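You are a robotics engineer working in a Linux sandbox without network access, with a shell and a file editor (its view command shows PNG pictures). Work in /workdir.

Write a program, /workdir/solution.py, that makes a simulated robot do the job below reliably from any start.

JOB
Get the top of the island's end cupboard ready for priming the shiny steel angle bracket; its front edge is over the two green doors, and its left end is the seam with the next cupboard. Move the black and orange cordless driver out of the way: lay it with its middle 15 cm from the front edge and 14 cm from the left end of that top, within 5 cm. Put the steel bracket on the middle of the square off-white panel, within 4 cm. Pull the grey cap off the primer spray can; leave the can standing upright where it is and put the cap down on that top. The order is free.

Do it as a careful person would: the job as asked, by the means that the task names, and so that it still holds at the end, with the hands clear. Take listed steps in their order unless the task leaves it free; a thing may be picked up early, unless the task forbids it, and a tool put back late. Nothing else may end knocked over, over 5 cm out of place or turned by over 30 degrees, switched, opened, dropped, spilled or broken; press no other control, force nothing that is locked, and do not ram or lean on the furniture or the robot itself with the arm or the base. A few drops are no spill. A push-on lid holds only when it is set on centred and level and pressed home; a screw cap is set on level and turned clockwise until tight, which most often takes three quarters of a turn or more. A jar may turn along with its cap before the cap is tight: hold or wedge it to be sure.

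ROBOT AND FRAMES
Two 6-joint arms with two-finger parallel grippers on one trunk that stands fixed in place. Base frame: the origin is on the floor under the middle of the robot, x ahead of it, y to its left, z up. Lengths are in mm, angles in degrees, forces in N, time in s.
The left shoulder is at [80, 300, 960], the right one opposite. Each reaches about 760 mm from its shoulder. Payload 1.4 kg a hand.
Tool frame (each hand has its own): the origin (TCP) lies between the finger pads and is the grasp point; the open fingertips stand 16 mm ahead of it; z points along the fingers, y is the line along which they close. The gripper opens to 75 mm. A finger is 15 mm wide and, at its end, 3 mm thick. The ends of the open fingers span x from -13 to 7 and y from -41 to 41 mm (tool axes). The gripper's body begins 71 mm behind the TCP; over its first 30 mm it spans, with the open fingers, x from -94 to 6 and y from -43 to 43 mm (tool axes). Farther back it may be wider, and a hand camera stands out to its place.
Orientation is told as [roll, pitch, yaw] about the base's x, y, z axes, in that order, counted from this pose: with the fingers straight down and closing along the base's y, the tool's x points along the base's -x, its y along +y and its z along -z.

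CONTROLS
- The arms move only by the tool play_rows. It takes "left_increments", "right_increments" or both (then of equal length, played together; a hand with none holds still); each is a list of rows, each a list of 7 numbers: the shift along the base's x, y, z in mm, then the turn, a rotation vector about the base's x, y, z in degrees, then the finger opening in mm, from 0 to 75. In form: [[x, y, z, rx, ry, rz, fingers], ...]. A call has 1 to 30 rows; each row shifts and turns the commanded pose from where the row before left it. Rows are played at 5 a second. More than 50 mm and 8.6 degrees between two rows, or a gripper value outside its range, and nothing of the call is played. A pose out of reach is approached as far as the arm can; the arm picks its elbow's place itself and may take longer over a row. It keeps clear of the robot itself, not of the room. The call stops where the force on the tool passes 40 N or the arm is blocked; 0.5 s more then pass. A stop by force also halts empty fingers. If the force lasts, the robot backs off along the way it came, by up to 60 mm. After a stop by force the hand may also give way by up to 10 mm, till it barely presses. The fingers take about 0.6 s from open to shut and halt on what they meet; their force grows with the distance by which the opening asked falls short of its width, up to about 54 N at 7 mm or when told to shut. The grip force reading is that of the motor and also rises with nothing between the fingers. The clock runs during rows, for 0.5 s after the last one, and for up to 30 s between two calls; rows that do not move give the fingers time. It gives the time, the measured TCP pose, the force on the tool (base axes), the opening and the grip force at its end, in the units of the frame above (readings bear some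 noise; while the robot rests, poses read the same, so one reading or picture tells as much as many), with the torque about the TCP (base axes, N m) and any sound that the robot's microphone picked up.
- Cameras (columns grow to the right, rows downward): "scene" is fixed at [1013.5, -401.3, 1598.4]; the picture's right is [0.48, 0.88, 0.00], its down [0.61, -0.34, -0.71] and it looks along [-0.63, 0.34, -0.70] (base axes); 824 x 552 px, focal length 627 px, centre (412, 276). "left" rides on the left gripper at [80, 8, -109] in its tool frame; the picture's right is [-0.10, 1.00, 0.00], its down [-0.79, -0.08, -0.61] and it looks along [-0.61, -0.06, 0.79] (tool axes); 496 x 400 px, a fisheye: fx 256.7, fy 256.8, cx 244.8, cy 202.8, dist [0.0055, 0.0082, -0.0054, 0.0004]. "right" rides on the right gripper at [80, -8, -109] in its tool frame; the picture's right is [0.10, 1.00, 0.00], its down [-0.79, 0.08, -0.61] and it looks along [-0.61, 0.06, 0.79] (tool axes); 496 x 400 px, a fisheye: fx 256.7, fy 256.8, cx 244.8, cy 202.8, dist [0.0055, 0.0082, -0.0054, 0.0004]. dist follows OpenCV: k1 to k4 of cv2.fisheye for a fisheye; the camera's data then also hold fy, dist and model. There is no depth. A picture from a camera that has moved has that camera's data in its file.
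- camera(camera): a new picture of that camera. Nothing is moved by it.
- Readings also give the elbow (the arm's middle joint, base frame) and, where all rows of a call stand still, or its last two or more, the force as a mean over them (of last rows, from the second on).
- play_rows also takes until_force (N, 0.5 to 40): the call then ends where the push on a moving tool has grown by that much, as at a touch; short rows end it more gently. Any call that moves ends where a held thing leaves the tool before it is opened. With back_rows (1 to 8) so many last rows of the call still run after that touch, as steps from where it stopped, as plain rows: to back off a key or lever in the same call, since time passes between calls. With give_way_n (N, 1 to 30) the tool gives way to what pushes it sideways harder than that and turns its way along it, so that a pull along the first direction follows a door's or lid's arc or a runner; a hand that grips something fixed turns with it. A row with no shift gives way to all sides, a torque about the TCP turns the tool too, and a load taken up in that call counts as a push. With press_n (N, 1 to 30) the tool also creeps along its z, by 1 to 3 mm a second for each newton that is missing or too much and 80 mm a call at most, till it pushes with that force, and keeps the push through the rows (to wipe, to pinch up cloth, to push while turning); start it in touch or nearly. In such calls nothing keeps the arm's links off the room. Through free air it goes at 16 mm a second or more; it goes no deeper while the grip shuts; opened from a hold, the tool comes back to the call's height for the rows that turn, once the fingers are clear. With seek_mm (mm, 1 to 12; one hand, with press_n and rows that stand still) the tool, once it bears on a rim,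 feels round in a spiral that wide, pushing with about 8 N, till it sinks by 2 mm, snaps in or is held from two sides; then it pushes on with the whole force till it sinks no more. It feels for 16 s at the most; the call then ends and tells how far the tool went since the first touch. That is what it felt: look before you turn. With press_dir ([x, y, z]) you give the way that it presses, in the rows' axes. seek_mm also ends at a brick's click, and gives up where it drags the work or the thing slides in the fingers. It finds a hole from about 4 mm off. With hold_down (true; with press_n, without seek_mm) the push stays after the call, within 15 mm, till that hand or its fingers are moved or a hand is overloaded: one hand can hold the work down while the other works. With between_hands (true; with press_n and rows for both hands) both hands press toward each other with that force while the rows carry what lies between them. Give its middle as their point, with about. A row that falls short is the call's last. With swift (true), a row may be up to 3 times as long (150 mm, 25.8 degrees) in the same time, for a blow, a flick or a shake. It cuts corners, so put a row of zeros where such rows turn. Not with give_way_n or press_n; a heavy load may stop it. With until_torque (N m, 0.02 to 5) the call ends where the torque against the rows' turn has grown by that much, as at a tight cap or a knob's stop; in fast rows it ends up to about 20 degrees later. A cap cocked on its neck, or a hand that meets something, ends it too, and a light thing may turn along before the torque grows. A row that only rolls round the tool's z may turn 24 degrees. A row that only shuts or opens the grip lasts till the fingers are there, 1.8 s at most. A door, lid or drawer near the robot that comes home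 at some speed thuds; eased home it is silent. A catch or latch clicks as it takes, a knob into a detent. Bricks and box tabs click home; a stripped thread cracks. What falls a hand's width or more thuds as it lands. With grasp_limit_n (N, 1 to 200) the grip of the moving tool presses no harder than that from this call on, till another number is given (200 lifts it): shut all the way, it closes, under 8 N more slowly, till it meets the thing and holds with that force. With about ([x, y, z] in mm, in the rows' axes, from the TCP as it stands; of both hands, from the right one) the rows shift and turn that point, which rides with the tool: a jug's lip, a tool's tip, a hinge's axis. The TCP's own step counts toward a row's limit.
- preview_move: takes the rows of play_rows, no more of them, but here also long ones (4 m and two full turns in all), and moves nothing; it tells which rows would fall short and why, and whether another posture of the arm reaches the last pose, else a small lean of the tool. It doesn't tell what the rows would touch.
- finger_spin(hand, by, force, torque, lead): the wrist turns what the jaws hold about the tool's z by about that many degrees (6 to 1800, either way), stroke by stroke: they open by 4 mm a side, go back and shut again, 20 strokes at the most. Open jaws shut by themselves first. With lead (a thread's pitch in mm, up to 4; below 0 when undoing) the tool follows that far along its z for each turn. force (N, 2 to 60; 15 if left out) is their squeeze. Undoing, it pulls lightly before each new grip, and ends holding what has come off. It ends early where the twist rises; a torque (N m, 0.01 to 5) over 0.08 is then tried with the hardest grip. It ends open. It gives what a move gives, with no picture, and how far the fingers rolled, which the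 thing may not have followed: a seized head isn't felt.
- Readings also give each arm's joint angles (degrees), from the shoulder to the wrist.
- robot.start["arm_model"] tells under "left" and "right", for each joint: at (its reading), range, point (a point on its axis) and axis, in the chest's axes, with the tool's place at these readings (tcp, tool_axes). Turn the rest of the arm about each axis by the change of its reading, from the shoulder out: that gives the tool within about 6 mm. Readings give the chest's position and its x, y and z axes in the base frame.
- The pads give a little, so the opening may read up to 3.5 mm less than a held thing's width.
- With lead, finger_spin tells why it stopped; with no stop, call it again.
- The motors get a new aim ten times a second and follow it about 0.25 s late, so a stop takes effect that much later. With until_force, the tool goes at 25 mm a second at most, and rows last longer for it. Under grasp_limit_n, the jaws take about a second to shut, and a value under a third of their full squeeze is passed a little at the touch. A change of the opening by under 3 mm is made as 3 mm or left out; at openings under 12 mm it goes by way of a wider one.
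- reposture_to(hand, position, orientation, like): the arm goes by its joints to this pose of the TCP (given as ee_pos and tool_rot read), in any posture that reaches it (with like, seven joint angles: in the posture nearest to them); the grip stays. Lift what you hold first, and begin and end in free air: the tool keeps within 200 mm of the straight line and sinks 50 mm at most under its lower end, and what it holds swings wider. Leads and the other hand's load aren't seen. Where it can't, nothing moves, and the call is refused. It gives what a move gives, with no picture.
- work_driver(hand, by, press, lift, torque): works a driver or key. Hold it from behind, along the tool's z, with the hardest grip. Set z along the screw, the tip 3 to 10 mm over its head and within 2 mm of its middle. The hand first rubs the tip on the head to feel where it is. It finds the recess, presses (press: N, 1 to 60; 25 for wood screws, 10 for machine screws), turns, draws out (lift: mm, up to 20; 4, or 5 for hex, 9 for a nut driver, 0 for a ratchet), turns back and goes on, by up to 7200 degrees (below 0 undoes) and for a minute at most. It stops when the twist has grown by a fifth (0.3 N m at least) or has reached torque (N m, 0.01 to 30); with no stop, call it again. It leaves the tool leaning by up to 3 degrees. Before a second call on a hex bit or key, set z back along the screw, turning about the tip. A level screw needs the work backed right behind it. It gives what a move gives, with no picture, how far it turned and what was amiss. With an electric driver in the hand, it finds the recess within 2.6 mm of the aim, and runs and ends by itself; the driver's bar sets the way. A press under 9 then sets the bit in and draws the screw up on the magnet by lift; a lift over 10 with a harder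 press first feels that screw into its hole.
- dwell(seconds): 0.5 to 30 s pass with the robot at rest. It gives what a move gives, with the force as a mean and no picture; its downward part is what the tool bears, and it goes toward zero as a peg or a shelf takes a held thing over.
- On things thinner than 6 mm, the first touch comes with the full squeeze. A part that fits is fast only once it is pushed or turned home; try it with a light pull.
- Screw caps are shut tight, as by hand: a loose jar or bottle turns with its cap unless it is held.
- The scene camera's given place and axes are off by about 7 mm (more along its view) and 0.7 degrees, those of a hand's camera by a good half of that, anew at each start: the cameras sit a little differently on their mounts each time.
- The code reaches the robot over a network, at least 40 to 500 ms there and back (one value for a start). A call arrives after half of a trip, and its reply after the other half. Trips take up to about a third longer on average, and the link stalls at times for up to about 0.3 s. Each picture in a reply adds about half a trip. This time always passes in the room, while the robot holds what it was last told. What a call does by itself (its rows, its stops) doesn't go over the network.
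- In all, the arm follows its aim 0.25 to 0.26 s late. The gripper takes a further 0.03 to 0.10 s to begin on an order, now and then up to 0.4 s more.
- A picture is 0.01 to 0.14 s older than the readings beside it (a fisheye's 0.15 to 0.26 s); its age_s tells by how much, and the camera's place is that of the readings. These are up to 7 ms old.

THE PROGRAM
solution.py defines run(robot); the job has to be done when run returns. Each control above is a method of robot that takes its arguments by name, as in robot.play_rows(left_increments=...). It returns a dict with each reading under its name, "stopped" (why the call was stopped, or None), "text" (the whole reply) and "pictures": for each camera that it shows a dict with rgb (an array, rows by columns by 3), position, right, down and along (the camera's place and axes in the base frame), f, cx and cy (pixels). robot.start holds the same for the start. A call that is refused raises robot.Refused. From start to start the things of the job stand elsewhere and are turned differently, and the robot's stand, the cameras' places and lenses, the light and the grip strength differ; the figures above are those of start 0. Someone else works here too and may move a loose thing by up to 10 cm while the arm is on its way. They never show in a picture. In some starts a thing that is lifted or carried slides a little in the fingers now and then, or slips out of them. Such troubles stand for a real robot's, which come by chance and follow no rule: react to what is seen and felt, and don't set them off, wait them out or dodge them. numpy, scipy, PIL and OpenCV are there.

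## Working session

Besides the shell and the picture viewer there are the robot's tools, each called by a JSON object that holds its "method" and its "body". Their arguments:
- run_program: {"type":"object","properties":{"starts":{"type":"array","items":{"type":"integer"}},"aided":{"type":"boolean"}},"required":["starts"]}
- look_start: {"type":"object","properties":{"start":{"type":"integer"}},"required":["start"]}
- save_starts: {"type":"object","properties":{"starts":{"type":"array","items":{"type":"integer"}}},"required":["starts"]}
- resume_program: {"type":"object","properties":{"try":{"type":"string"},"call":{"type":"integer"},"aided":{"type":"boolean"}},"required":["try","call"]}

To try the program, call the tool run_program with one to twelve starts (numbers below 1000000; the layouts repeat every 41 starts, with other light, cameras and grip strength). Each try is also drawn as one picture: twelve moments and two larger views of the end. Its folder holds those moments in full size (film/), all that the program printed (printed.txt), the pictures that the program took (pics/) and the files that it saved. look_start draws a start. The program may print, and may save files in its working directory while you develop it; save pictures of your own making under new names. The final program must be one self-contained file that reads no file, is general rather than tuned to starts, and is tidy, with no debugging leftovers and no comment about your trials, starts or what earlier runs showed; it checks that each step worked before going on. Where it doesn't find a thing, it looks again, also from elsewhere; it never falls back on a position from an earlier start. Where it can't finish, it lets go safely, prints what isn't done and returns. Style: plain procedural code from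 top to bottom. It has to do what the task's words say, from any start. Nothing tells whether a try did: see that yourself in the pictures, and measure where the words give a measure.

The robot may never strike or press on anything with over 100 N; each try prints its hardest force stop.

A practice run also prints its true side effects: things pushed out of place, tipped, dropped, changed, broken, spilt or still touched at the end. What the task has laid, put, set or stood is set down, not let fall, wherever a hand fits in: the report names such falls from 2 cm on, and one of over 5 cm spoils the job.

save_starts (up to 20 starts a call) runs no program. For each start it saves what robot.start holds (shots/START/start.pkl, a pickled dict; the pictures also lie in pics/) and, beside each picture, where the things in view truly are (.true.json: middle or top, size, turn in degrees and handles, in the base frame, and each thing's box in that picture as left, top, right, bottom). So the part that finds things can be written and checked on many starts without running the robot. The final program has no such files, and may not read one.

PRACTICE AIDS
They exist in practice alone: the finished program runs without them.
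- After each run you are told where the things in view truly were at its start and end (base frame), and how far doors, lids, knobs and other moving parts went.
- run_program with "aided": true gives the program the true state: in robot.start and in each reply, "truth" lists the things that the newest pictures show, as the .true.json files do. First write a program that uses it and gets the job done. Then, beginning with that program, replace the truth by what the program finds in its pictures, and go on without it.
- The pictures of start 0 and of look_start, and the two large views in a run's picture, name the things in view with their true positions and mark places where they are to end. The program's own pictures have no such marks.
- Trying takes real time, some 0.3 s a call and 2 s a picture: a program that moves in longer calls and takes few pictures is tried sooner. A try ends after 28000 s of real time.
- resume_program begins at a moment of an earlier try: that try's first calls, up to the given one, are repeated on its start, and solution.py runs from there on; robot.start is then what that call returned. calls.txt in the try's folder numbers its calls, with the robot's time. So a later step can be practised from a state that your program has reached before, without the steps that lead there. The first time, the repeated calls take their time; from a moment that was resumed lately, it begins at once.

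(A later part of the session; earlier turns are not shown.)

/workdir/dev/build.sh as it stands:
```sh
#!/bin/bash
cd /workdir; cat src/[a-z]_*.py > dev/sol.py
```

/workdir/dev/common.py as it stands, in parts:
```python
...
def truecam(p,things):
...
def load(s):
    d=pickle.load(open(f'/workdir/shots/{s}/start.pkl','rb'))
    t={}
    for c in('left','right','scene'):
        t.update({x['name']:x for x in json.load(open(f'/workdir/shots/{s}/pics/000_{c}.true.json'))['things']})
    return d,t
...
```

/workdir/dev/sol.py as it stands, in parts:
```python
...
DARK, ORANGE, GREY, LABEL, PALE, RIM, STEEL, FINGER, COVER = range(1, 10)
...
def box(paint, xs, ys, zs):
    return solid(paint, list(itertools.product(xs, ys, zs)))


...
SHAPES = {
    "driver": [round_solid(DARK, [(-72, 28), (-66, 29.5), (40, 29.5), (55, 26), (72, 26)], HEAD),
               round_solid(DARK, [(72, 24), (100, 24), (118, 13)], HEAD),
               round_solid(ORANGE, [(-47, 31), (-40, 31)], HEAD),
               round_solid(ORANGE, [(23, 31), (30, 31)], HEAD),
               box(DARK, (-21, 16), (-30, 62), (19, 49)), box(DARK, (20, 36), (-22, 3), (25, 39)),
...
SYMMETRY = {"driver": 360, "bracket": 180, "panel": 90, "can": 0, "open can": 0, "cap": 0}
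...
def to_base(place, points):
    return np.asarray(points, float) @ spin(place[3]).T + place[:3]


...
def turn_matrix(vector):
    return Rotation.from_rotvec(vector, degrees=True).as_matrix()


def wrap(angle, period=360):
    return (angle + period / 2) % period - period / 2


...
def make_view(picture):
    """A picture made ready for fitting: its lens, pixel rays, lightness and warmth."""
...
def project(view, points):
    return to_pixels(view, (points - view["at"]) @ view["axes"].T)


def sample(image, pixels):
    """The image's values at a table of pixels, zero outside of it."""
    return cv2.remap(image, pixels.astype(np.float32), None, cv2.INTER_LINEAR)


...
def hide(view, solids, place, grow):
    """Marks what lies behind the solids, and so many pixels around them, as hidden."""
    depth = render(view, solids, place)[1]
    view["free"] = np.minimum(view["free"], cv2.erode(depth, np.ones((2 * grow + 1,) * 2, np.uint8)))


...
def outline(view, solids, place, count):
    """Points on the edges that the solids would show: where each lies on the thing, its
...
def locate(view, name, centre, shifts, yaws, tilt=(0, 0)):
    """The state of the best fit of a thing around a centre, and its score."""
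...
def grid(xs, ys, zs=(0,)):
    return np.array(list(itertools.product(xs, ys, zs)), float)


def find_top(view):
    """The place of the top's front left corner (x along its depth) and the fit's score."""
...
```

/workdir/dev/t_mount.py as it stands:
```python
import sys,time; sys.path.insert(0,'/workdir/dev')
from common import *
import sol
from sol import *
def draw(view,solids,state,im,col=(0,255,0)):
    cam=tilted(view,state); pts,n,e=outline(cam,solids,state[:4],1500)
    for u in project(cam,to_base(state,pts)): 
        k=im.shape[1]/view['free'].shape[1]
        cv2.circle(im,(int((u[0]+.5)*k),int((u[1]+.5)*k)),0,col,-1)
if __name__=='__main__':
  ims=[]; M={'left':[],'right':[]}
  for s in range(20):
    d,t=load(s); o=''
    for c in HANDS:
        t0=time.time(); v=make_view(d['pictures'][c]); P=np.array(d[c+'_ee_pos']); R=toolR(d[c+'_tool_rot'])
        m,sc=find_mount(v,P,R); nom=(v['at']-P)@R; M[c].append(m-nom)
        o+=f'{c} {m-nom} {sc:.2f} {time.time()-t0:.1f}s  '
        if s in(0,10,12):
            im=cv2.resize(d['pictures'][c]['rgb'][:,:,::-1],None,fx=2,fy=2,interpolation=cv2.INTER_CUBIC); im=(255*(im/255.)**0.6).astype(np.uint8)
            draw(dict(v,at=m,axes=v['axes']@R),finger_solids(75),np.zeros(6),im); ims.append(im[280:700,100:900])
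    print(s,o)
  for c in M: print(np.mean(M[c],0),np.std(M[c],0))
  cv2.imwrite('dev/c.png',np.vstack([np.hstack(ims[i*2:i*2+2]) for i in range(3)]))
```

View /workdir/start0/pics/000_scene.png

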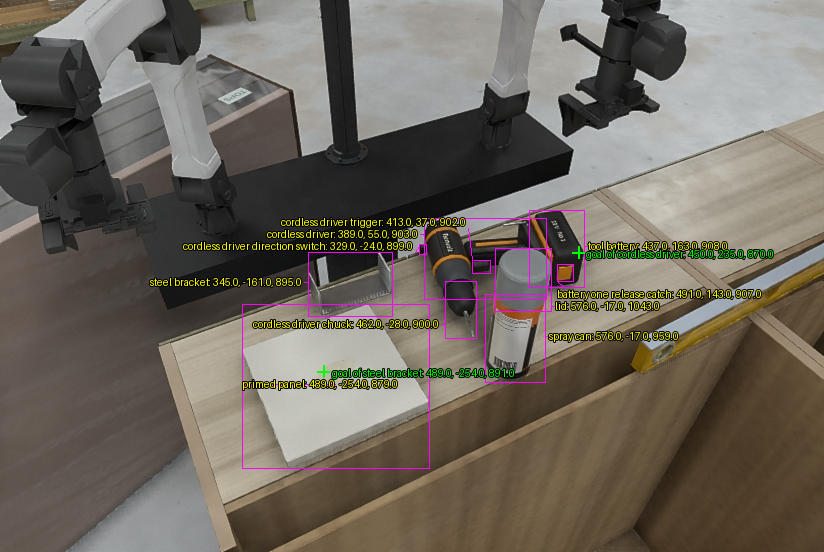

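```bash
cd /workdir; cat dev/tab.py; python dev/tab.py; python - <<'E'
import json
d=json.load(open('shots/0/pics/000_scene.true.json'))
for t in d['things']: print(t)
print({k:v for k,v in d.items() if k!='things'})
E
```

```text
import json,pickle,sys,glob,os
import numpy as np
ss=sorted(int(os.path.basename(p)) for p in glob.glob('shots/*'))
for s in ss:
    t={x['name']:x for x in json.load(open(f'shots/{s}/pics/000_scene.true.json'))['things']}
    d=pickle.load(open(f'shots/{s}/start.pkl','rb'))
    p=d['pictures']['scene']
    def g(n):
        x=t.get(n)
        if not x: return 'NA'
        c=x.get('centre',x.get('top'))
        return '%4d %4d %4d y%4d'%(*c,x.get('yaw',0))
    print(s,'top',g('island end cupboard top'),t['island end cupboard top']['size'],'|drv',g('cordless driver'),'|br',g('steel bracket'),'|pan',g('primed panel'),'|can',g('spray can'),'|cam',p['position'],p['f'], d['left_ee_pos'], d['right_ee_pos'])
    print('    ',[ (n,t[n].get('size'),t[n].get('tilt')) for n in t if 'size' in t[n]])
0 top  450  -43  870 y -90 [812.0, 260.0] |drv  389   55  903 y -18 |br  345 -161  895 y -94 |pan  489 -254  879 y  89 |can  576  -17  959 y -80 |cam [1013.5 -401.3 1598.4] 627.0 [305.3, 301.9, 1033.4] [237.4, -460.5, 1033.5]
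     [('cordless driver', [145.0, 66.0, 176.0], 88), ('island end cupboard top', [812.0, 260.0], None), ('steel bracket', [120.0, 50.0, 50.0], 0), ('primed panel', [200.0, 200.0, 18.0], 0), ('spray can', [66.0, 66.0, 179.0], 0), ('tool battery', [112.0, 74.0, 58.0], 88), ('lid', [66.0, 66.0, 51.0], 0)]
1 top  450  -43  870 y -90 [812.0, 260.0] |drv  389   55  903 y -18 |br  356 -211  895 y  92 |pan  526 -293  879 y  98 |can  577  -41  959 y -82 |cam [ 790.3 -624.7 1633.4] 537.2 [305.3, 300.2, 1031.6] [236.6, -463.5, 1034.3]
     [('cordless driver', [145.0, 66.0, 176.0], 88), ('island end cupboard top', [812.0, 260.0], None), ('steel bracket', [120.0, 50.0, 50.0], 0), ('primed panel', [200.0, 200.0, 18.0], 0), ('spray can', [66.0, 66.0, 179.0], 0), ('tool battery', [112.0, 74.0, 58.0], 88), ('lid', [66.0, 66.0, 51.0], 0)]
2 top  450    7  870 y -90 [812.0, 260.0] |drv  389  105  903 y -18 |br  343 -102  895 y 102 |pan  513 -225  879 y-169 |can  522  -49  959 y  89 |cam [ 324.3 -724.1 1626.9] 585.7 [309.2, 300.3, 1032.5] [237.7, -461.8, 1034.2]
     [('cordless driver', [145.0, 66.0, 176.0], 88), ('island end cupboard top', [812.0, 260.0], None), ('steel bracket', [120.0, 50.0, 50.0], 0), ('primed panel', [200.0, 200.0, 18.0], 0), ('spray can', [66.0, 66.0, 179.0], 0), ('tool battery', [112.0, 74.0, 58.0], 88), ('lid', [66.0, 66.0, 51.0], 0)]
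3 top  450    7  870 y -90 [812.0, 260.0] |drv  389  105  903 y -18 |br  343 -187  895 y  75 |pan  502 -180  879 y-176 |can  570   11  959 y 161 |cam [ 601.8 -604.1 1703.1] 520.8 [305.9, 297.9, 1033.1] [237.6, -461.4, 1034.1]
     [('cordless driver', [145.0, 66.0, 176.0], 88), ('island end cupboard top', [812.0, 260.0], None), ('steel bracket', [120.0, 50.0, 50.0], 0), ('primed panel', [200.0, 200.0, 18.0], 0), ('spray can', [66.0, 66.0, 179.0], 0), ('tool battery', [112.0, 74.0, 58.0], 88), ('lid', [66.0, 66.0, 51.0], 0)]
4 top  450  -43  870 y -90 [812.0, 260.0] |drv  389   55  903 y -18 |br  350 -200  895 y -90 |pan  517 -274  879 y  91 |can  527 -120  959 y -85 |cam [ 781.6  460.2 1693.5] 688.9 [305.8, 299.3, 1032.9] [236.8, -462.9, 1034.5]
     [('cordless driver', [145.0, 66.0, 176.0], 88), ('island end cupboard top', [812.0, 260.0], None), ('steel bracket', [120.0, 50.0, 50.0], 0), ('primed panel', [200.0, 200.0, 18.0], 0), ('spray can', [66.0, 66.0, 179.0], 0), ('tool battery', [112.0, 74.0, 58.0], 88)]
5 top  450    7  870 y -90 [812.0, 260.0] |drv  389  105  903 y -18 |br  343 -267  895 y 109 |pan  500 -200  879 y -90 |can  568    6  959 y-131 |cam [ 729.8 -964.8 1801.2] 758.3 [302.7, 302.5, 1030.9] [237.6, -461.9, 1034.1]
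     [('cordless driver', [145.0, 66.0, 176.0], 88), ('island end cupboard top', [812.0, 260.0], None), ('steel bracket', [120.0, 50.0, 50.0], 0), ('primed panel', [200.0, 200.0, 18.0], 0), ('spray can', [66.0, 66.0, 179.0], 0), ('tool battery', [112.0, 74.0, 58.0], 88), ('lid', [66.0, 66.0, 51.0], 0)]
6 top  450  -43  870 y -90 [812.0, 260.0] |drv  389   55  903 y -18 |br  350 -200  895 y -90 |pan  504 -258  879 y -95 |can  553   43  959 y -79 |cam [ 224.  -792.5 2078.3] 758.3 [306.0, 300.1, 1032.8] [238.0, -462.0, 1034.7]
     [('cordless driver', [145.0, 66.0, 176.0], 88), ('island end cupboard top', [812.0, 260.0], None), ('steel bracket', [120.0, 50.0, 50.0], 0), ('primed panel', [200.0, 200.0, 18.0], 0), ('spray can', [66.0, 66.0, 179.0], 0), ('tool battery', [112.0, 74.0, 58.0], 88), ('lid', [66.0, 66.0, 51.0], 0)]
7 top  450  -93  870 y -90 [812.0, 260.0] |drv  389    5  903 y -18 |br  350 -250  895 y -90 |pan  516 -326  879 y  79 |can  575  -86  959 y  77 |cam [1130.2  119.6 1535.9] 727.2 [306.3, 298.8, 1033.2] [237.0, -461.8, 1033.9]
     [('cordless driver', [145.0, 66.0, 176.0], 88), ('island end cupboard top', [812.0, 260.0], None), ('steel bracket', [120.0, 50.0, 50.0], 0), ('primed panel', [200.0, 200.0, 18.0], 0), ('spray can', [66.0, 66.0, 179.0], 0), ('tool battery', [112.0, 74.0, 58.0], 88)]
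8 top  450  -43  870 y -90 [812.0, 260.0] |drv  389   55  903 y -18 |br  350 -200  895 y -90 |pan  524 -199  879 y -99 |can  556  -21  959 y-120 |cam [ 708.9 -916.7 1914.5] 736.4 [306.2, 300.1, 1033.2] [238.1, -461.5, 1034.1]
     [('cordless driver', [145.0, 66.0, 176.0], 88), ('island end cupboard top', [812.0, 260.0], None), ('steel bracket', [120.0, 50.0, 50.0], 0), ('primed panel', [200.0, 200.0, 18.0], 0), ('spray can', [66.0, 66.0, 179.0], 0), ('tool battery', [112.0, 74.0, 58.0], 88), ('lid', [66.0, 66.0, 51.0], 0)]
9 top  450  -43  870 y -90 [812.0, 260.0] |drv  389   55  903 y -18 |br  359 -145  895 y -25 |pan  492 -311  879 y-179 |can  535 -117  959 y -55 |cam [ 495.4 -607.6 1776.2] 511.3 [309.0, 300.2, 1033.7] [236.8, -463.0, 1034.4]
     [('cordless driver', [145.0, 66.0, 176.0], 88), ('island end cupboard top', [812.0, 260.0], None), ('steel bracket', [120.0, 50.0, 50.0], 0), ('primed panel', [200.0, 200.0, 18.0], 0), ('spray can', [66.0, 66.0, 179.0], 0), ('tool battery', [112.0, 74.0, 58.0], 88)]
10 top  450  -43  870 y -90 [812.0, 260.0] |drv  389   55  903 y -18 |br  346 -135  895 y -89 |pan  462 -360  879 y   6 |can  561 -175  959 y  53 |cam [ 614.  -713.5 1653.4] 518.7 [305.4, 302.6, 1032.7] [236.7, -462.6, 1034.0]
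     [('cordless driver', [145.0, 66.0, 176.0], 88), ('island end cupboard top', [812.0, 260.0], None), ('steel bracket', [120.0, 50.0, 50.0], 0), ('primed panel', [200.0, 200.0, 18.0], 0), ('spray can', [66.0, 66.0, 179.0], 0), ('tool battery', [112.0, 74.0, 58.0], 88), ('lid', [66.0, 66.0, 51.0], 0)]
11 top  450    7  870 y -90 [812.0, 260.0] |drv  389  105  903 y -18 |br  345 -169  895 y  92 |pan  515 -209  879 y  -7 |can  574  -22  959 y 163 |cam [ 850.7 -656.5 1479.8] 596.8 [305.9, 300.6, 1033.1] [237.6, -462.9, 1034.4]
     [('cordless driver', [145.0, 66.0, 176.0], 88), ('island end cupboard top', [812.0, 260.0], None), ('steel bracket', [120.0, 50.0, 50.0], 0), ('primed panel', [200.0, 200.0, 18.0], 0), ('spray can', [66.0, 66.0, 179.0], 0), ('tool battery', [112.0, 74.0, 58.0], 88), ('lid', [66.0, 66.0, 51.0], 0)]
12 top  500  -93  870 y -90 [812.0, 260.0] |drv  439    5  903 y -18 |br  393 -264  895 y  87 |pan  551 -335  879 y -92 |can  492 -164  959 y -93 |cam [1132.5   99.5 1601.1] 751.1 [308.3, 300.0, 885.0] [306.4, -300.4, 884.6]
     [('cordless driver', [145.0, 66.0, 176.0], 88), ('island end cupboard top', [812.0, 260.0], None), ('steel bracket', [120.0, 50.0, 50.0], 0), ('primed panel', [200.0, 200.0, 18.0], 0), ('spray can', [66.0, 66.0, 179.0], 0), ('tool battery', [112.0, 74.0, 58.0], 88), ('lid', [66.0, 66.0, 51.0], 0)]
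13 top  500  -43  870 y -90 [812.0, 260.0] |drv  439   55  903 y -18 |br  489 -120  895 y 167 |pan  561 -334  879 y 168 |can  619 -140  959 y 180 |cam [ 968.1 -670.9 1501.5] 578.8 [306.1, 302.4, 885.4] [307.0, -299.7, 884.3]
     [('cordless driver', [145.0, 66.0, 176.0], 88), ('island end cupboard top', [812.0, 260.0], None), ('steel bracket', [120.0, 50.0, 50.0], 0), ('primed panel', [200.0, 200.0, 18.0], 0), ('spray can', [66.0, 66.0, 179.0], 0), ('tool battery', [112.0, 74.0, 58.0], 88), ('lid', [66.0, 66.0, 51.0], 0)]
14 top  500  -43  870 y -90 [812.0, 260.0] |drv  439   55  903 y -18 |br  412 -211  895 y  90 |pan  550 -250  879 y -90 |can  624    7  959 y-148 |cam [1021.1  -13.3 1751.5] 758.3 [307.6, 300.2, 885.2] [307.5, -298.7, 884.6]
     [('cordless driver', [145.0, 66.0, 176.0], 88), ('island end cupboard top', [812.0, 260.0], None), ('steel bracket', [120.0, 50.0, 50.0], 0), ('primed panel', [200.0, 200.0, 18.0], 0), ('spray can', [66.0, 66.0, 179.0], 0), ('tool battery', [112.0, 74.0, 58.0], 88)]
15 top  450  -93  870 y -90 [812.0, 260.0] |drv  389    5  903 y -18 |br  350 -250  895 y -90 |pan  504 -351  879 y  -1 |can  527 -163  959 y-114 |cam [ 751.3  338.8 1774. ] 711.3 [306.3, 300.0, 1033.8] [237.2, -460.8, 1033.8]
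     [('cordless driver', [145.0, 66.0, 176.0], 88), ('island end cupboard top', [812.0, 260.0], None), ('steel bracket', [120.0, 50.0, 50.0], 0), ('primed panel', [200.0, 200.0, 18.0], 0), ('spray can', [66.0, 66.0, 179.0], 0), ('tool battery', [112.0, 74.0, 58.0], 88), ('lid', [66.0, 66.0, 51.0], 0)]
16 top  450    7  870 y -90 [812.0, 260.0] |drv  389  105  903 y -18 |br  350 -150  895 y -90 |pan  508 -247  879 y -76 |can  551   73  959 y 160 |cam [ 936.1 -362.  1675.6] 575.1 [305.4, 299.8, 1032.0] [237.9, -461.0, 1033.4]
     [('cordless driver', [145.0, 66.0, 176.0], 88), ('island end cupboard top', [812.0, 260.0], None), ('steel bracket', [120.0, 50.0, 50.0], 0), ('primed panel', [200.0, 200.0, 18.0], 0), ('spray can', [66.0, 66.0, 179.0], 0), ('tool battery', [112.0, 74.0, 58.0], 88), ('lid', [66.0, 66.0, 51.0], 0)]
17 top  450  -43  870 y -90 [812.0, 260.0] |drv  389   55  903 y -18 |br  350 -200  895 y -90 |pan  531 -241  879 y   4 |can  571  -68  959 y -50 |cam [ 749.1 -578.2 1700.4] 522.8 [306.3, 302.3, 1033.1] [238.4, -459.9, 1033.8]
     [('cordless driver', [145.0, 66.0, 176.0], 88), ('island end cupboard top', [812.0, 260.0], None), ('steel bracket', [120.0, 50.0, 50.0], 0), ('primed panel', [200.0, 200.0, 18.0], 0), ('spray can', [66.0, 66.0, 179.0], 0), ('tool battery', [112.0, 74.0, 58.0], 88)]
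18 top  500  -43  870 y -90 [812.0, 260.0] |drv  439   55  903 y -18 |br  395 -243  895 y 104 |pan  577 -180  879 y  -4 |can  600   17  959 y 165 |cam [1153.7 -305.8 1548.2] 706.3 [305.3, 299.9, 883.8] [305.0, -299.5, 883.8]
     [('cordless driver', [145.0, 66.0, 176.0], 88), ('island end cupboard top', [812.0, 260.0], None), ('steel bracket', [120.0, 50.0, 50.0], 0), ('primed panel', [200.0, 200.0, 18.0], 0), ('spray can', [66.0, 66.0, 179.0], 0), ('tool battery', [112.0, 74.0, 58.0], 88), ('lid', [66.0, 66.0, 51.0], 0)]
19 top  450  -93  870 y -90 [812.0, 260.0] |drv  389    5  903 y -18 |br  360 -267  895 y  84 |pan  521 -341  879 y-180 |can  569 -137  959 y 132 |cam [  887.7 -1073.6  1683.2] 758.3 [305.7, 301.1, 1033.4] [236.8, -463.9, 1034.9]
     [('cordless driver', [145.0, 66.0, 176.0], 88), ('island end cupboard top', [812.0, 260.0], None), ('steel bracket', [120.0, 50.0, 50.0], 0), ('primed panel', [200.0, 200.0, 18.0], 0), ('spray can', [66.0, 66.0, 179.0], 0), ('tool battery', [112.0, 74.0, 58.0], 88)]
{'name': 'cordless driver', 'centre': [389.0, 55.0, 903.0], 'size': [145.0, 66.0, 176.0], 'yaw': -18.0, 'tilt': 88, 'foot_top_z': [866.0, 939.0], 'box': [424, 218, 546, 299]}
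{'name': 'island end cupboard top', 'top': [450.0, -43.0, 870.0], 'size': [812.0, 260.0], 'yaw': -90.0}
{'name': 'steel bracket', 'centre': [345.0, -161.0, 895.0], 'size': [120.0, 50.0, 50.0], 'yaw': -94.0, 'tilt': 0, 'foot_top_z': [870.0, 920.0], 'box': [308, 252, 392, 316]}
{'name': 'primed panel', 'centre': [489.0, -254.0, 879.0], 'size': [200.0, 200.0, 18.0], 'yaw': 89.0, 'tilt': 0, 'foot_top_z': [870.0, 888.0], 'box': [242, 304, 429, 468]}
{'name': 'spray can', 'centre': [576.0, -17.0, 959.0], 'size': [66.0, 66.0, 179.0], 'yaw': -80.0, 'tilt': 0, 'foot_top_z': [870.0, 1048.0], 'box': [485, 294, 545, 382]}
{'name': 'tool battery', 'centre': [437.0, 163.0, 908.0], 'size': [112.0, 74.0, 58.0], 'yaw': -18.0, 'tilt': 88, 'foot_top_z': [869.0, 946.0], 'box': [529, 210, 584, 287]}
{'name': 'battery one release catch', 'centre': [491.0, 143.0, 907.0], 'handles': [[495.0, 146.0, 908.0]], 'moves': 'turns', 'axis': [-0.01, -0.04, 1.0], 'pivot': [486.0, 133.0, 907.0], 'now': -0.0, 'shut_open': [0.0, 12.0], 'box': [557, 264, 573, 281]}
{'name': 'cordless driver trigger', 'centre': [413.0, 37.0, 902.0], 'handles': [[420.0, 35.0, 902.0]], 'moves': 'slides', 'axis': [-0.95, 0.31, 0.0], 'now': -0.0, 'shut_open': [0.0, 9.0], 'box': [472, 260, 490, 273]}
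{'name': 'cordless driver direction switch', 'centre': [329.0, -24.0, 899.0], 'handles': [[329.0, -25.0, 899.0]], 'moves': 'slides', 'axis': [0.95, -0.31, 0.0], 'now': 0.0, 'shut_open': [0.0, 14.0], 'box': [419, 244, 426, 254]}
{'name': 'cordless driver chuck', 'centre': [462.0, -28.0, 900.0], 'moves': 'turns', 'axis': [0.95, -0.31, 0.0], 'pivot': [440.0, -21.0, 900.0], 'now': 0.0, 'shut_open': [0.0, 360.0], 'box': [445, 281, 476, 338]}
{'name': 'lid', 'centre': [576.0, -17.0, 1043.0], 'size': [66.0, 66.0, 51.0], 'yaw': -80.0, 'tilt': 0, 'foot_top_z': [1017.0, 1068.0], 'box': [495, 248, 551, 311]}
{'time_s': 0.0}
```

```bash
cd /workdir; python - <<'E'
import pickle
d=pickle.load(open('shots/0/start.pkl','rb'))
print(d.keys())
import pprint
pprint.pprint(d['arm_model'],width=200,compact=True)
print(d['text'])
E
cat > dev/t_top.py <<'E'
import sys,time; sys.path.insert(0,'/workdir/dev')
from common import *
from sol import *
for s in range(20):
    d,t=load(s); v=make_view(d['pictures']['scene']); t0=time.time()
    pl,sc=find_top(v); c=t['island end cupboard top']['top']
    print(s,pl-[c[0]-150,c[1]+418,870,0],'%.2f %.1fs'%(sc,time.time()-t0))
E
dev/build.sh; python dev/t_top.py
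```

```text
dict_keys(['stopped', 'text', 'clock', 'left_ee_pos', 'left_tool_rot', 'left_wrist_force', 'left_torque', 'left_width', 'left_gripper_force', 'left_joint angles', 'left_elbow', 'right_ee_pos', 'right_tool_rot', 'right_wrist_force', 'right_torque', 'right_width', 'right_gripper_force', 'right_joint angles', 'right_elbow', 'chest position', 'chest axes', 'pictures', 'arm_model'])
{'left': {'at': [-0.27, 4.74, 0.0, 87.42, 87.7, 90.23, -0.28],
          'axis': [[0.0, 0.0, -1.0], [-0.0046, 1.0, 0.0], [0.0, 0.0, 0.0], [-0.0046, 1.0, 0.0], [-0.0046, 1.0, 0.0], [1.0, 0.0046, 0.0025], [-0.0024, -0.004, 1.0]],
          'point': [[60.0, 300.0, -40.9], [80.0, 300.1, 0.0], [80.0, 300.1, 0.0], [101.8, 300.2, 263.1], [348.9, 301.3, 313.8], [388.6, 301.5, 239.9], [349.2, 301.5, 204.5]],
          'range': [[-148.0, 173.0], [-88.0, 118.0], [0.0, 0.0], [2.0, 175.0], [-88.0, 88.0], [2.0, 178.0], [-118.0, 118.0]],
          'slides': [False, False, False, False, False, False, False],
          'tcp': [305.5, 302.0, 73.4],
          'tool_axes': [[-1.0, 0.0003, -0.0024], [0.0003, 1.0, 0.004], [0.0024, 0.004, -1.0]]},
 'right': {'at': [-36.22, 1.46, 0.0, 90.85, 87.76, 89.68, -35.65],
           'axis': [[0.0, 0.0, 1.0], [0.5908, 0.8068, 0.0], [0.0, 0.0, 0.0], [0.5908, 0.8068, 0.0], [0.5908, 0.8068, 0.0], [-0.8068, 0.5908, 0.0011], [0.0024, 0.0052, -1.0]],
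           'point': [[60.0, -300.0, -40.9], [76.2, -311.8, 0.0], [76.2, -311.8, 0.0], [81.6, -315.8, 263.9], [281.0, -461.8, 314.0], [312.8, -485.1, 240.0], [281.0, -461.6, 204.7]],
           'range': [[-148.0, 173.0], [-88.0, 118.0], [0.0, 0.0], [2.0, 175.0], [-88.0, 88.0], [2.0, 178.0], [-118.0, 118.0]],
           'slides': [False, False, False, False, False, False, False],
           'tcp': [237.3, -460.5, 73.6],
           'tool_axes': [[-1.0, 0.0099, -0.0023], [0.0099, 0.9999, 0.0052], [0.0024, 0.0052, -1.0]]}}
clock: 0.0
left_ee_pos: [305.3, 301.9, 1033.4]
left_tool_rot: [0.2, -0.1, 0.0]
left_wrist_force: [0.2, -0.1, 0.0]
left_torque: [0.0, 0.02, -0.03]
left_width: 75.0
left_gripper_force: 0.2
left_joint angles: [-0.3, 4.7, 0.0, 87.4, 87.7, 90.2, -0.3]
left_elbow: [101.9, 300.1, 1223.1]
right_ee_pos: [237.4, -460.5, 1033.5]
right_tool_rot: [0.3, -0.1, -0.6]
right_wrist_force: [-0.3, 0.3, 0.3]
right_torque: [-0.01, -0.01, 0.04]
right_width: 75.0
right_gripper_force: 0.0
right_joint angles: [-36.2, 1.5, 0.0, 90.8, 87.8, 89.7, -35.7]
right_elbow: [81.9, -316.1, 1224.1]
chest position: [0.0, -0.2, 960.0]
chest axes: [[1.0, 0.0, 0.0], [0.0, 1.0, 0.0], [0.0, 0.0, 1.0]]
0 [22.8 11.4  0.  -1. ] 0.77 1.0s
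1 [-6. -3.  0.  0.] 0.65 0.9s
2 [12.  7.  0.  0.] 0.62 0.9s
3 [12. 19.  0.  0.] 0.68 0.9s
4 [ 7.3 12.4  0.   1. ] 0.64 0.9s
5 [-15.1 -18.    0.    1. ] 0.64 0.9s
6 [-2.5 -1.8  0.   1. ] 0.66 0.9s
7 [-11.6  -1.9   0.    1. ] 0.77 1.0s
8 [12.  5.  0.  0.] 0.81 0.9s
9 [ 8. -7.  0.  0.] 0.75 0.9s
10 [12.7  5.6  0.  -1. ] 0.77 0.9s
11 [20. -1.  0.  0.] 0.78 1.0s
12 [0. 3. 0. 0.] 0.63 0.9s
13 [ 4. 11.  0.  0.] 0.65 0.9s
14 [-0.4 -4.8  0.   1. ] 0.80 1.0s
15 [ 24. -39.   0.   0.] 0.69 0.9s
16 [20. -3.  0.  0.] 0.70 0.9s
17 [ 6.8 11.7  0.  -1. ] 0.80 0.9s
18 [0. 1. 0. 0.] 0.77 0.9s
19 [ 27.5 -14.7   0.   -1. ] 0.72 0.9s
```

```bash
cd /workdir; cat > dev/t_obj.py <<'E'
import sys,time; sys.path.insert(0,'/workdir/dev')
from common import *
from sol import *
from t_mount import draw
NM={'driver':'cordless driver','bracket':'steel bracket','panel':'primed panel','can':'spray can'}
ims=[]
for s in range(20):
    d,t=load(s); v=make_view(d['pictures']['scene']); t0=time.time()
    pl,sc=find_top(v); c=t['island end cupboard top']['top']
    o='%d top %s %.2f '%(s,(pl-[c[0]-150,c[1]+418,870,0])[[0,1,3]],sc)
    im=cv2.resize(d['pictures']['scene']['rgb'][:,:,::-1],None,fx=2,fy=2,interpolation=cv2.INTER_CUBIC)
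    for n in('can','driver','panel','bracket'):
        t0=time.time()
        cen=to_base(pl,[150,-418,0])
        yaws=np.arange(0,SYMMETRY[n] or 1,7.5)
        st,sc=locate(v,n,cen,grid(np.arange(-150,151,5),np.arange(-400,401,5)),yaws)
        tr=t[NM[n]]
        o+='| %s %s %4.0f %.2f %.1fs '%(n[:3],st[:2]-tr['centre'][:2],wrap(st[3]-tr['yaw'],SYMMETRY[n] or 0.001),sc,time.time()-t0)
        draw(v,SHAPES[n],st,im)
        if n in('can','driver'): hide(v,SHAPES[n],st,2)
    print(o); cv2.imwrite('dev/o%d.png'%s,im)
E
python dev/t_obj.py
```

```text
0 top [22.8 11.4 -1. ] 0.77 | can [8.9 9.9]   -0 0.90 0.4s | dri [10.9 11.7]   -0 0.82 4.1s | pan [6.7 9.2]   -1 0.87 1.0s | bra [ 4.3 12.6]   -0 0.84 1.8s 
1 top [-6. -3.  0.] 0.65 | can [-10.1   0.9]   -0 0.92 0.4s | dri [-10.    0.7]   -2 0.89 3.8s | pan [-10.9  -2.1]   -0 0.91 1.0s | bra [-14.5  -0.6]   -0 0.82 1.8s 
2 top [12.  7.  0.] 0.62 | can [0.2 3.1]   -0 0.92 0.4s | dri [3.3 5.7]   -0 0.88 3.8s | pan [-1.3  6.4]   -1 0.81 1.1s | bra [0.5 6.7]   -1 0.78 1.8s 
3 top [12. 19.  0.] 0.68 | can [ 0.8 18.1]    0 0.92 0.4s | dri [-1.5 18.9]    0 0.92 4.0s | pan [ 0.  14.5]    1 0.91 1.1s | bra [-2.6 14.1]   -0 0.85 1.8s 
4 top [ 7.3 12.4  1. ] 0.64 | can [0.2 5.2]    0 0.82 0.4s | dri [2.8 6.6]    2 0.71 4.0s | pan [1.8 9.3]    1 0.85 1.1s | bra [2.1 7.6]    1 0.76 1.7s 
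5 top [-15.1 -18.    1. ] 0.64 | can [-13.3 -21.6]   -0 0.88 0.3s | dri [ -9.4 -26.5]   -1 0.81 3.8s | pan [-10.4 -16.2]    1 0.86 1.0s | bra [255.2 472.8]  -78 0.51 1.8s 
6 top [-2.5 -1.8  1. ] 0.66 | can [-4.6 -6.6]    0 0.95 0.3s | dri [-3.6 -9.5]    0 0.87 3.8s | pan [-1.8 -5.9]    1 0.89 1.0s | bra [ -2.5 -10.4]    0 0.76 1.5s 
7 top [-11.6  -1.9   1. ] 0.77 | can [-4.3 -2.1]    0 0.84 0.4s | dri [-5.1 -0.8]    4 0.62 3.7s | pan [-2.7 -2. ]    1 0.83 1.0s | bra [-11.   -4.9]    2 0.87 1.7s 
8 top [12.  5.  0.] 0.81 | can [7.4 4.5]   -0 0.92 0.3s | dri [9.1 6.5]   -1 0.89 3.7s | pan [7.9 2.5]    0 0.88 1.0s | bra [6. 3.]   -0 0.77 1.7s 
9 top [ 8. -7.  0.] 0.75 | can [-2.2 -4.5]   -0 0.88 0.3s | dri [-3.1 -4. ]   -0 0.93 3.7s | pan [-3.7 -7.8]    0 0.92 1.0s | bra [-4.6 -5.6]    0 0.81 1.6s 
10 top [12.7  5.6 -1. ] 0.77 | can [-2.8  8.6]   -0 0.90 0.3s | dri [-1.8  9. ]   -0 0.90 3.7s | pan [-4.8  8.8]   -1 0.89 1.0s | bra [-6.5 10.8]    1 0.78 1.7s 
11 top [20. -1.  0.] 0.78 | can [10.  -3.8]   -0 0.92 0.4s | dri [15.2 -2.6]   -3 0.85 3.8s | pan [ 8.4 -2.5]   -1 0.88 1.0s | bra [ 7.  -0.7]   -0 0.81 1.7s 
12 top [0. 3. 0.] 0.63 | can [-9.7  0.8]    0 0.92 0.4s | dri [-6. 10.]    1 0.63 4.1s | pan [-7.7  1.4]   -0 0.83 1.0s | bra [-12.8   1.6]    1 0.73 1.8s 
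13 top [ 4. 11.  0.] 0.65 | can [-2.9  7.1]    0 0.95 0.4s | dri [-1.9 11.2]    1 0.84 3.9s | pan [-0.6  4.1]    0 0.79 1.0s | bra [-2.1  8.8]    1 0.83 1.8s 
14 top [-0.4 -4.8  1. ] 0.80 | can [-3.  -1.8]   -0 0.93 0.4s | dri [-2.4 -0.1]    1 0.65 4.3s | pan [ 0.1 -6. ]    1 0.94 1.1s | bra [-3.2 -5.9]    1 0.82 1.9s 
15 top [ 24. -39.   0.] 0.69 | can [ 16.1 -26.7]   -0 0.81 0.4s | dri [ 18.4 -14.6]    1 0.68 3.9s | pan [ 21.2 -39.9]    0 0.75 1.1s | bra [ 14.9 -30.6]    1 0.80 2.0s 
16 top [20. -3.  0.] 0.70 | can [11.3 -3.1]   -0 0.96 0.3s | dri [15.3 -5.6]   -0 0.80 4.0s | pan [12.4 -2.6]   -0 0.93 1.1s | bra [13.2 -2.7]    0 0.87 1.8s 
17 top [ 6.8 11.7 -1. ] 0.80 | can [-3.3  8.1]   -0 0.89 0.4s | dri [-2.5 10.7]   -1 0.92 4.1s | pan [-4.7  6.8]   -1 0.92 1.0s | bra [-6.4  8.1]   -1 0.77 1.8s 
18 top [0. 1. 0.] 0.77 | can [-7.9  0.8]   -0 0.84 0.4s | dri [-7.6 -0.6]    0 0.70 4.0s | pan [-7.7 -0.3]   -0 0.95 1.0s | bra [-11.1  -0.2]   -0 0.87 1.8s 
19 top [ 27.5 -14.7  -1. ] 0.72 | can [ 13.1 -22.8]   -0 0.96 0.4s | dri [ 19.9 -24.7]   -3 0.79 3.9s | pan [ 10.7 -21.6]   -1 0.77 1.0s | bra [  9.9 -19.1]   -2 0.88 1.7s 
```

```bash
cd /workdir; cat > dev/t_plate.py <<'E'
import sys,time; sys.path.insert(0,'/workdir/dev')
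from common import *
from sol import *
from t_mount import draw
def tview(s):
    d,t=load(s); p=d['pictures']['scene']
    th=json.load(open(f'/workdir/shots/{s}/pics/000_scene.true.json'))['things']
    x,rms,n=truecam(p,th)
    v=make_view(p); v['at']=v['at']+x[3:]; v['axes']=v['axes']@Rot.from_rotvec(x[:3],degrees=True).as_matrix().T
    return d,t,v,x,rms
if __name__=='__main__':
  ims=[]
  for s in range(20):
    d,t,v,x,rms=tview(s); print(s,x,rms)
    im=d['pictures']['scene']['rgb'][:,:,::-1].copy()
    draw(v,[box(DARK,(-50,130),(-380,380),(835,895))],np.zeros(6),im)
    ims.append(cv2.resize(im,None,fx=0.5,fy=0.5,interpolation=cv2.INTER_AREA))
  cv2.imwrite('dev/c.png',np.vstack([np.hstack(ims[i*4:i*4+4]) for i in range(5)]))
E
python dev/t_plate.py
```

```text
0 [-2.8 -1.8  2.1 -3.5 39.4 55.1] 9.159345587026628
1 [ 0.3  1.9  0.2 43.3 -7.3 -5.1] 7.754812064681448
2 [ -0.6   1.2   0.8  20.7 -16.1  31.4] 5.636835284327405
3 [-1.5  3.8  0.8 67.7 -3.9 21.3] 7.489020071322403
4 [  5.6   0.2  -3.   59.4 -73.2 117.1] 8.155167033035704
5 [-1.1  2.8  0.6 81.7  1.1 48.9] 7.1214841935750375
6 [ -2.7   4.    0.   82.   31.8 105.7] 6.311515633874283
7 [  1.6  -0.8  -3.1  28.4 -50.5  34. ] 11.813870217522162
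8 [-2.5  2.   1.5 60.5 21.3 66.8] 6.883649906287576
9 [ -2.2   6.2   1.5 115.4  32.3  26.5] 6.377701422394934
10 [-2.   0.6  1.3 33.1  0.7 53.8] 7.318776428272337
11 [-0.9  2.1  1.5 44.6  3.5 15. ] 11.408384018133612
12 [  2.6  -0.1  -2.9  34.1 -65.   28.2] 10.854163603062913
13 [-1.9  1.1  0.4 32.4 -2.1 30.8] 8.188540041389036
14 [ -0.2  -5.4  -1.  -72.1   0.4  63.5] 10.194224655681762
15 [  4.1   0.6  -1.3   6.7 -40.1  42.8] 8.760527133351976
16 [-1.3  0.4  1.4 13.6 27.5 26.6] 7.243199067035266
17 [-3.3 -1.5  2.2  9.7 40.2 65.7] 4.689694276698173
18 [-0.7 -0.4  0.6 15.  12.3 17.5] 7.858142152731079
19 [-1.7 -0.1  2.  37.6 24.5 67. ] 8.57970390938682
```

View /workdir/dev/c.png

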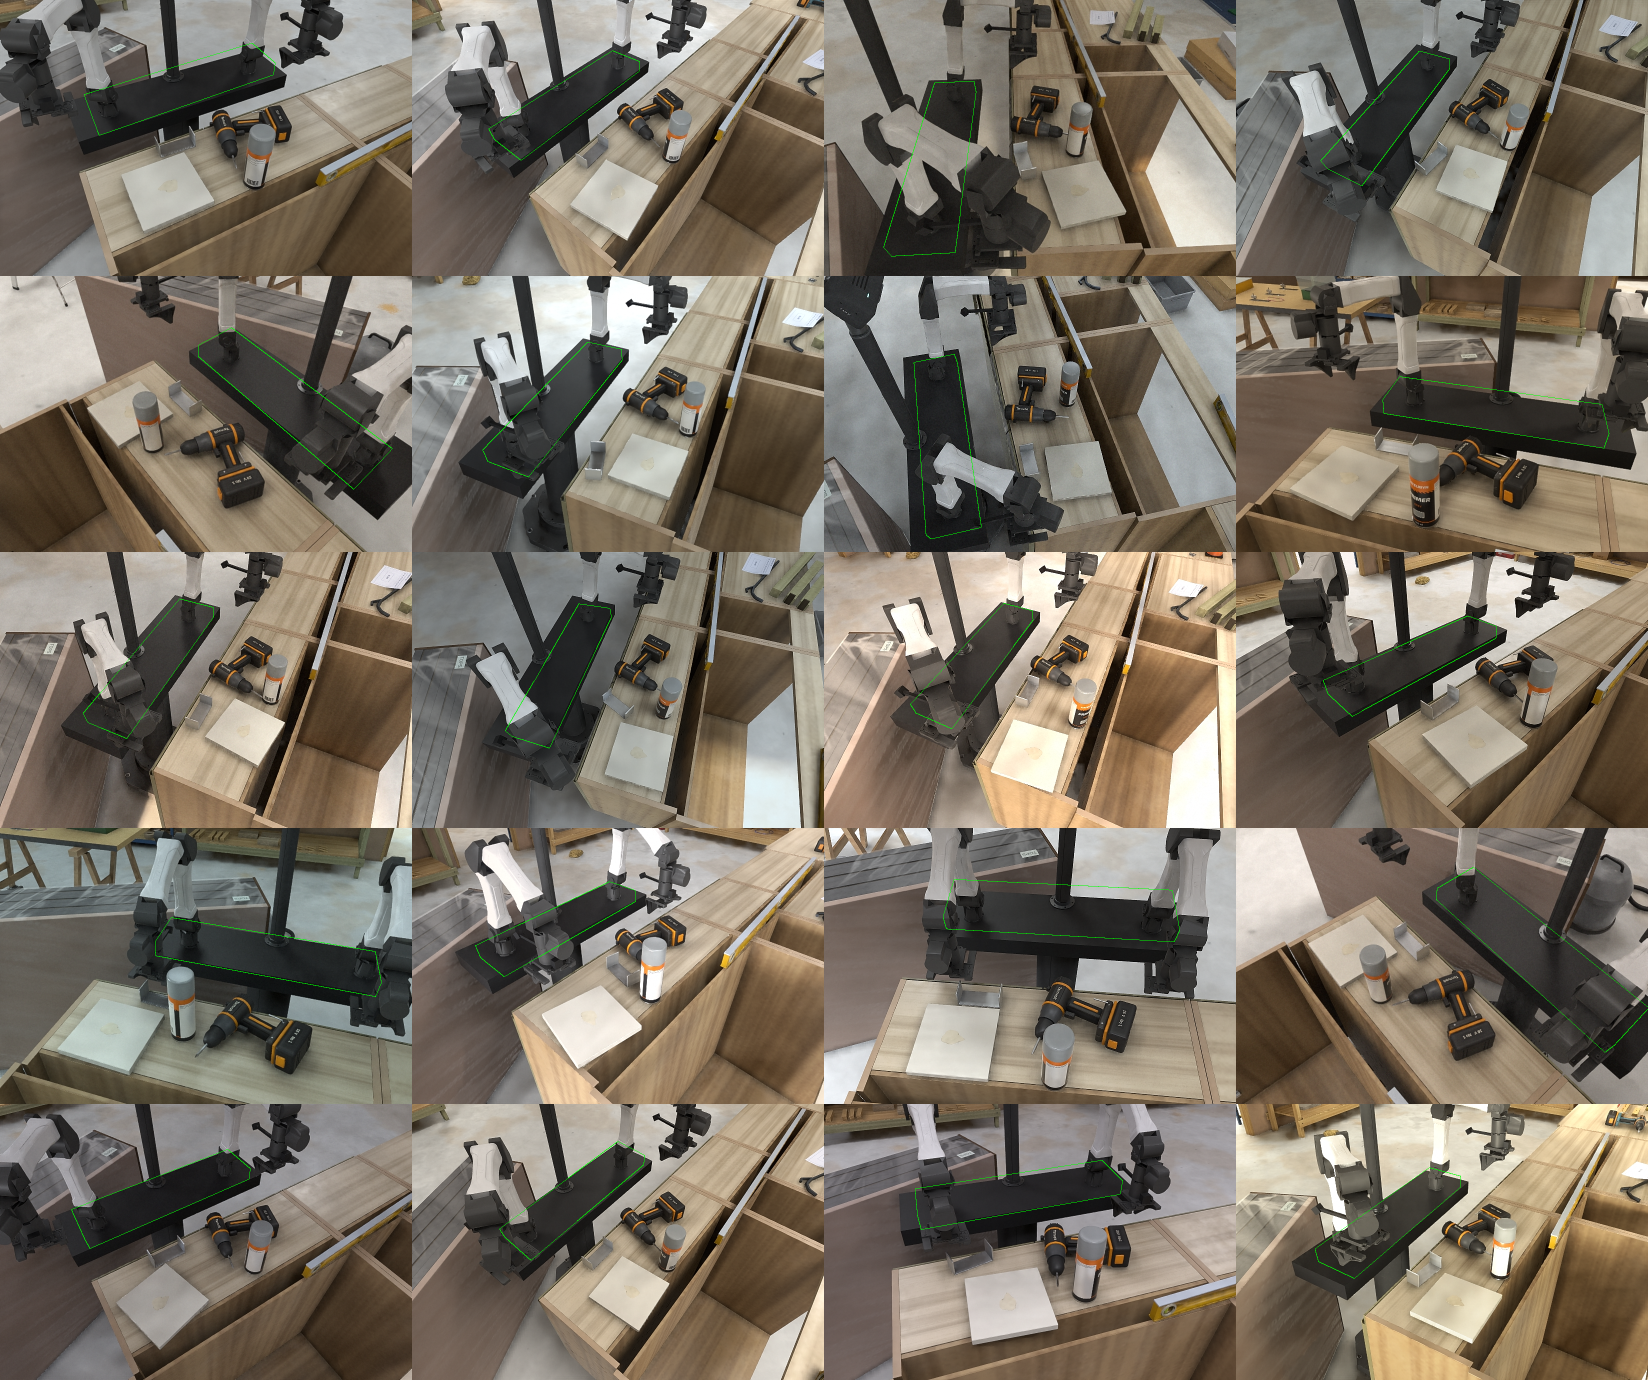

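```bash
cd /workdir; cat > dev/t_plate.py <<'E'
import sys,time; sys.path.insert(0,'/workdir/dev')
from common import *
from sol import *
from t_mount import draw
NM={'driver':'cordless driver','bracket':'steel bracket','panel':'primed panel','can':'spray can'}
def tplace(t,n): return np.r_[t[NM[n]]['centre'][:2],870,t[NM[n]]['yaw']]
def tview(s):
    d,t=load(s); p=d['pictures']['scene']
    v=make_view(p)
    f=f'/workdir/dev/cam{s}.npy'
    if os.path.exists(f): x=np.load(f)
    else:
        U=[];P=[]
        for n in('can','driver','panel','bracket'):
            tp=tplace(t,n)
            st,sc=locate(v,n,tp[:3],grid(np.arange(-50,51,4),np.arange(-50,51,4)),[tp[3]])
            pts,nr,e=outline(v,SHAPES[n],st[:4],40)
            U.append(project(v,to_base(st,pts))); P.append(to_base(tp,pts))
            if n in('can','driver'): hide(v,SHAPES[n],st,2)
        U=np.vstack(U);P=np.vstack(P)
        def res(x):
            w=dict(v,at=v['at']+x[3:],axes=v['axes']@turn_matrix(x[:3]).T)
            return np.r_[(project(w,P)-U).ravel()/4,x[:3]/0.7,x[3:]/8]
        r=least_squares(res,np.zeros(6)); x=r.x; np.save(f,x); print(s,x,np.sqrt(np.mean(r.fun[:-6]**2))*4)
        v=make_view(p)
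    v['at']=v['at']+x[3:]; v['axes']=v['axes']@turn_matrix(x[:3]).T
    return d,t,v
if __name__=='__main__':
  V=[tview(s) for s in range(20)]
  from scipy.optimize import minimize
  def pl(q): return [box(DARK,q[0:2],(-q[2],q[2]),q[3:5])]
  q=np.array([-60,140,400,835,895.])
  for blur in(6,4,2.5,1.5,1):
    O=[]
    for d,t,v in V:
        pts,n,e=outline(v,pl(q),np.zeros(4),300)
        lo=np.array([q[0],-q[2],q[3]]);hi=np.array([q[1],q[2],q[4]])
        O.append(((pts-lo)/(hi-lo),n,cv2.GaussianBlur(v['tones'][...,0],(0,0),blur),v))
    def cost(q):
        lo=np.array([q[0],-q[2],q[3]]);hi=np.array([q[1],q[2],q[4]]); c=0
        for f,n,im,v in O:
            u=project(v,lo+f*(hi-lo))[None]
            ok=sample(v['free'],u)>1000
            c+=(np.tanh(np.maximum(0,sample(im,u+n*blur)-sample(im,u-n*blur))*2)*ok).mean()
        return -c
    r=minimize(cost,q,method='Nelder-Mead',options=dict(initial_simplex=np.vstack([q,q+np.eye(5)*blur*3]),xatol=0.2,fatol=1e-4)); q=r.x; print(q,r.fun)
  ims=[]
  for d,t,v in V:
    im=d['pictures']['scene']['rgb'][:,:,::-1].copy()
    draw(v,pl(q),np.zeros(6),im)
    ims.append(im)
  cv2.imwrite('dev/c.png',np.vstack([np.hstack([ims[k] for k in r]) for r in((0,4),(6,9),(14,15))]))
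E
python dev/t_plate.py
```

```text
0 [ 0.1 -0.1  0.8 -7.2 -3.5 -3.4] 0.5607237423496082
1 [ 0.3 -0.4  0.1  5.   0.8 -5.6] 0.5229023140940562
2 [-0.1 -0.2  0.5  3.  -8.1  4. ] 0.3511816486416796
3 [-0.3 -0.  -0.1 -1.8 -6.3 -4.6] 0.5186304545256699
4 [-0.3  0.1 -0.   1.1 -2.5 -2.9] 0.9473364592635236
5 [ 0.6  0.1 -0.6  5.5 -1.8  1.4] 0.6452225549340851
6 [ 0.2  0.2 -0.5  1.8  3.9 -0.3] 0.4593397994122405
7 [-0.2 -0.5 -0.2 -4.5 -0.  -0.4] 1.4186146337568308
8 [-0.1  0.2  0.4  0.   3.5 -3.4] 0.5382811853221986
9 [ 0.1 -0.1  0.1  1.4  6.9 -6.6] 0.332798584586344
10 [  0.8  -1.9   0.3 -25.  -11.7 -12.8] 2.479181853990083
11 [ 0.3  0.1  0.8 -1.6  4.7 -3.7] 0.6589716488307373
12 [-0.2 -0.3  0.3 -4.4 -1.1 -6.1] 1.2242508891548245
13 [-0.5  0.2  0.2  2.7  3.5 -0.7] 0.5510088752381852
14 [ 0.1 -0.  -0.5 -1.5 -2.3 -7. ] 0.5687640968581201
15 [  1.5   1.1  -0.2  -7.6 -13.4 -19. ] 1.9379034406399507
16 [ 0.2  0.5  0.2 -3.4  0.9 -2.7] 0.5099301264128601
17 [-0.1 -0.2  0.5  3.9 -2.1 -3. ] 0.33453870620138587
18 [ 0.2 -0.2  0.1  4.8 -1.  -0.7] 0.38538786939597036
19 [ 0.6 -0.1  0.9  0.2 18.  -7.7] 0.7722734746924548
[-77.  164.2 427.9 795.4 861.3] -11.117687225341797
[-77.5 162.7 428.4 794.9 860.6] -10.919051170349121
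[-78.4 162.3 431.5 794.2 859.1] -10.334181785583496
[-78.5 162.  432.2 794.1 859. ] -9.575347900390625
[-78.1 161.9 432.3 794.4 859.1] -8.669978141784668
```

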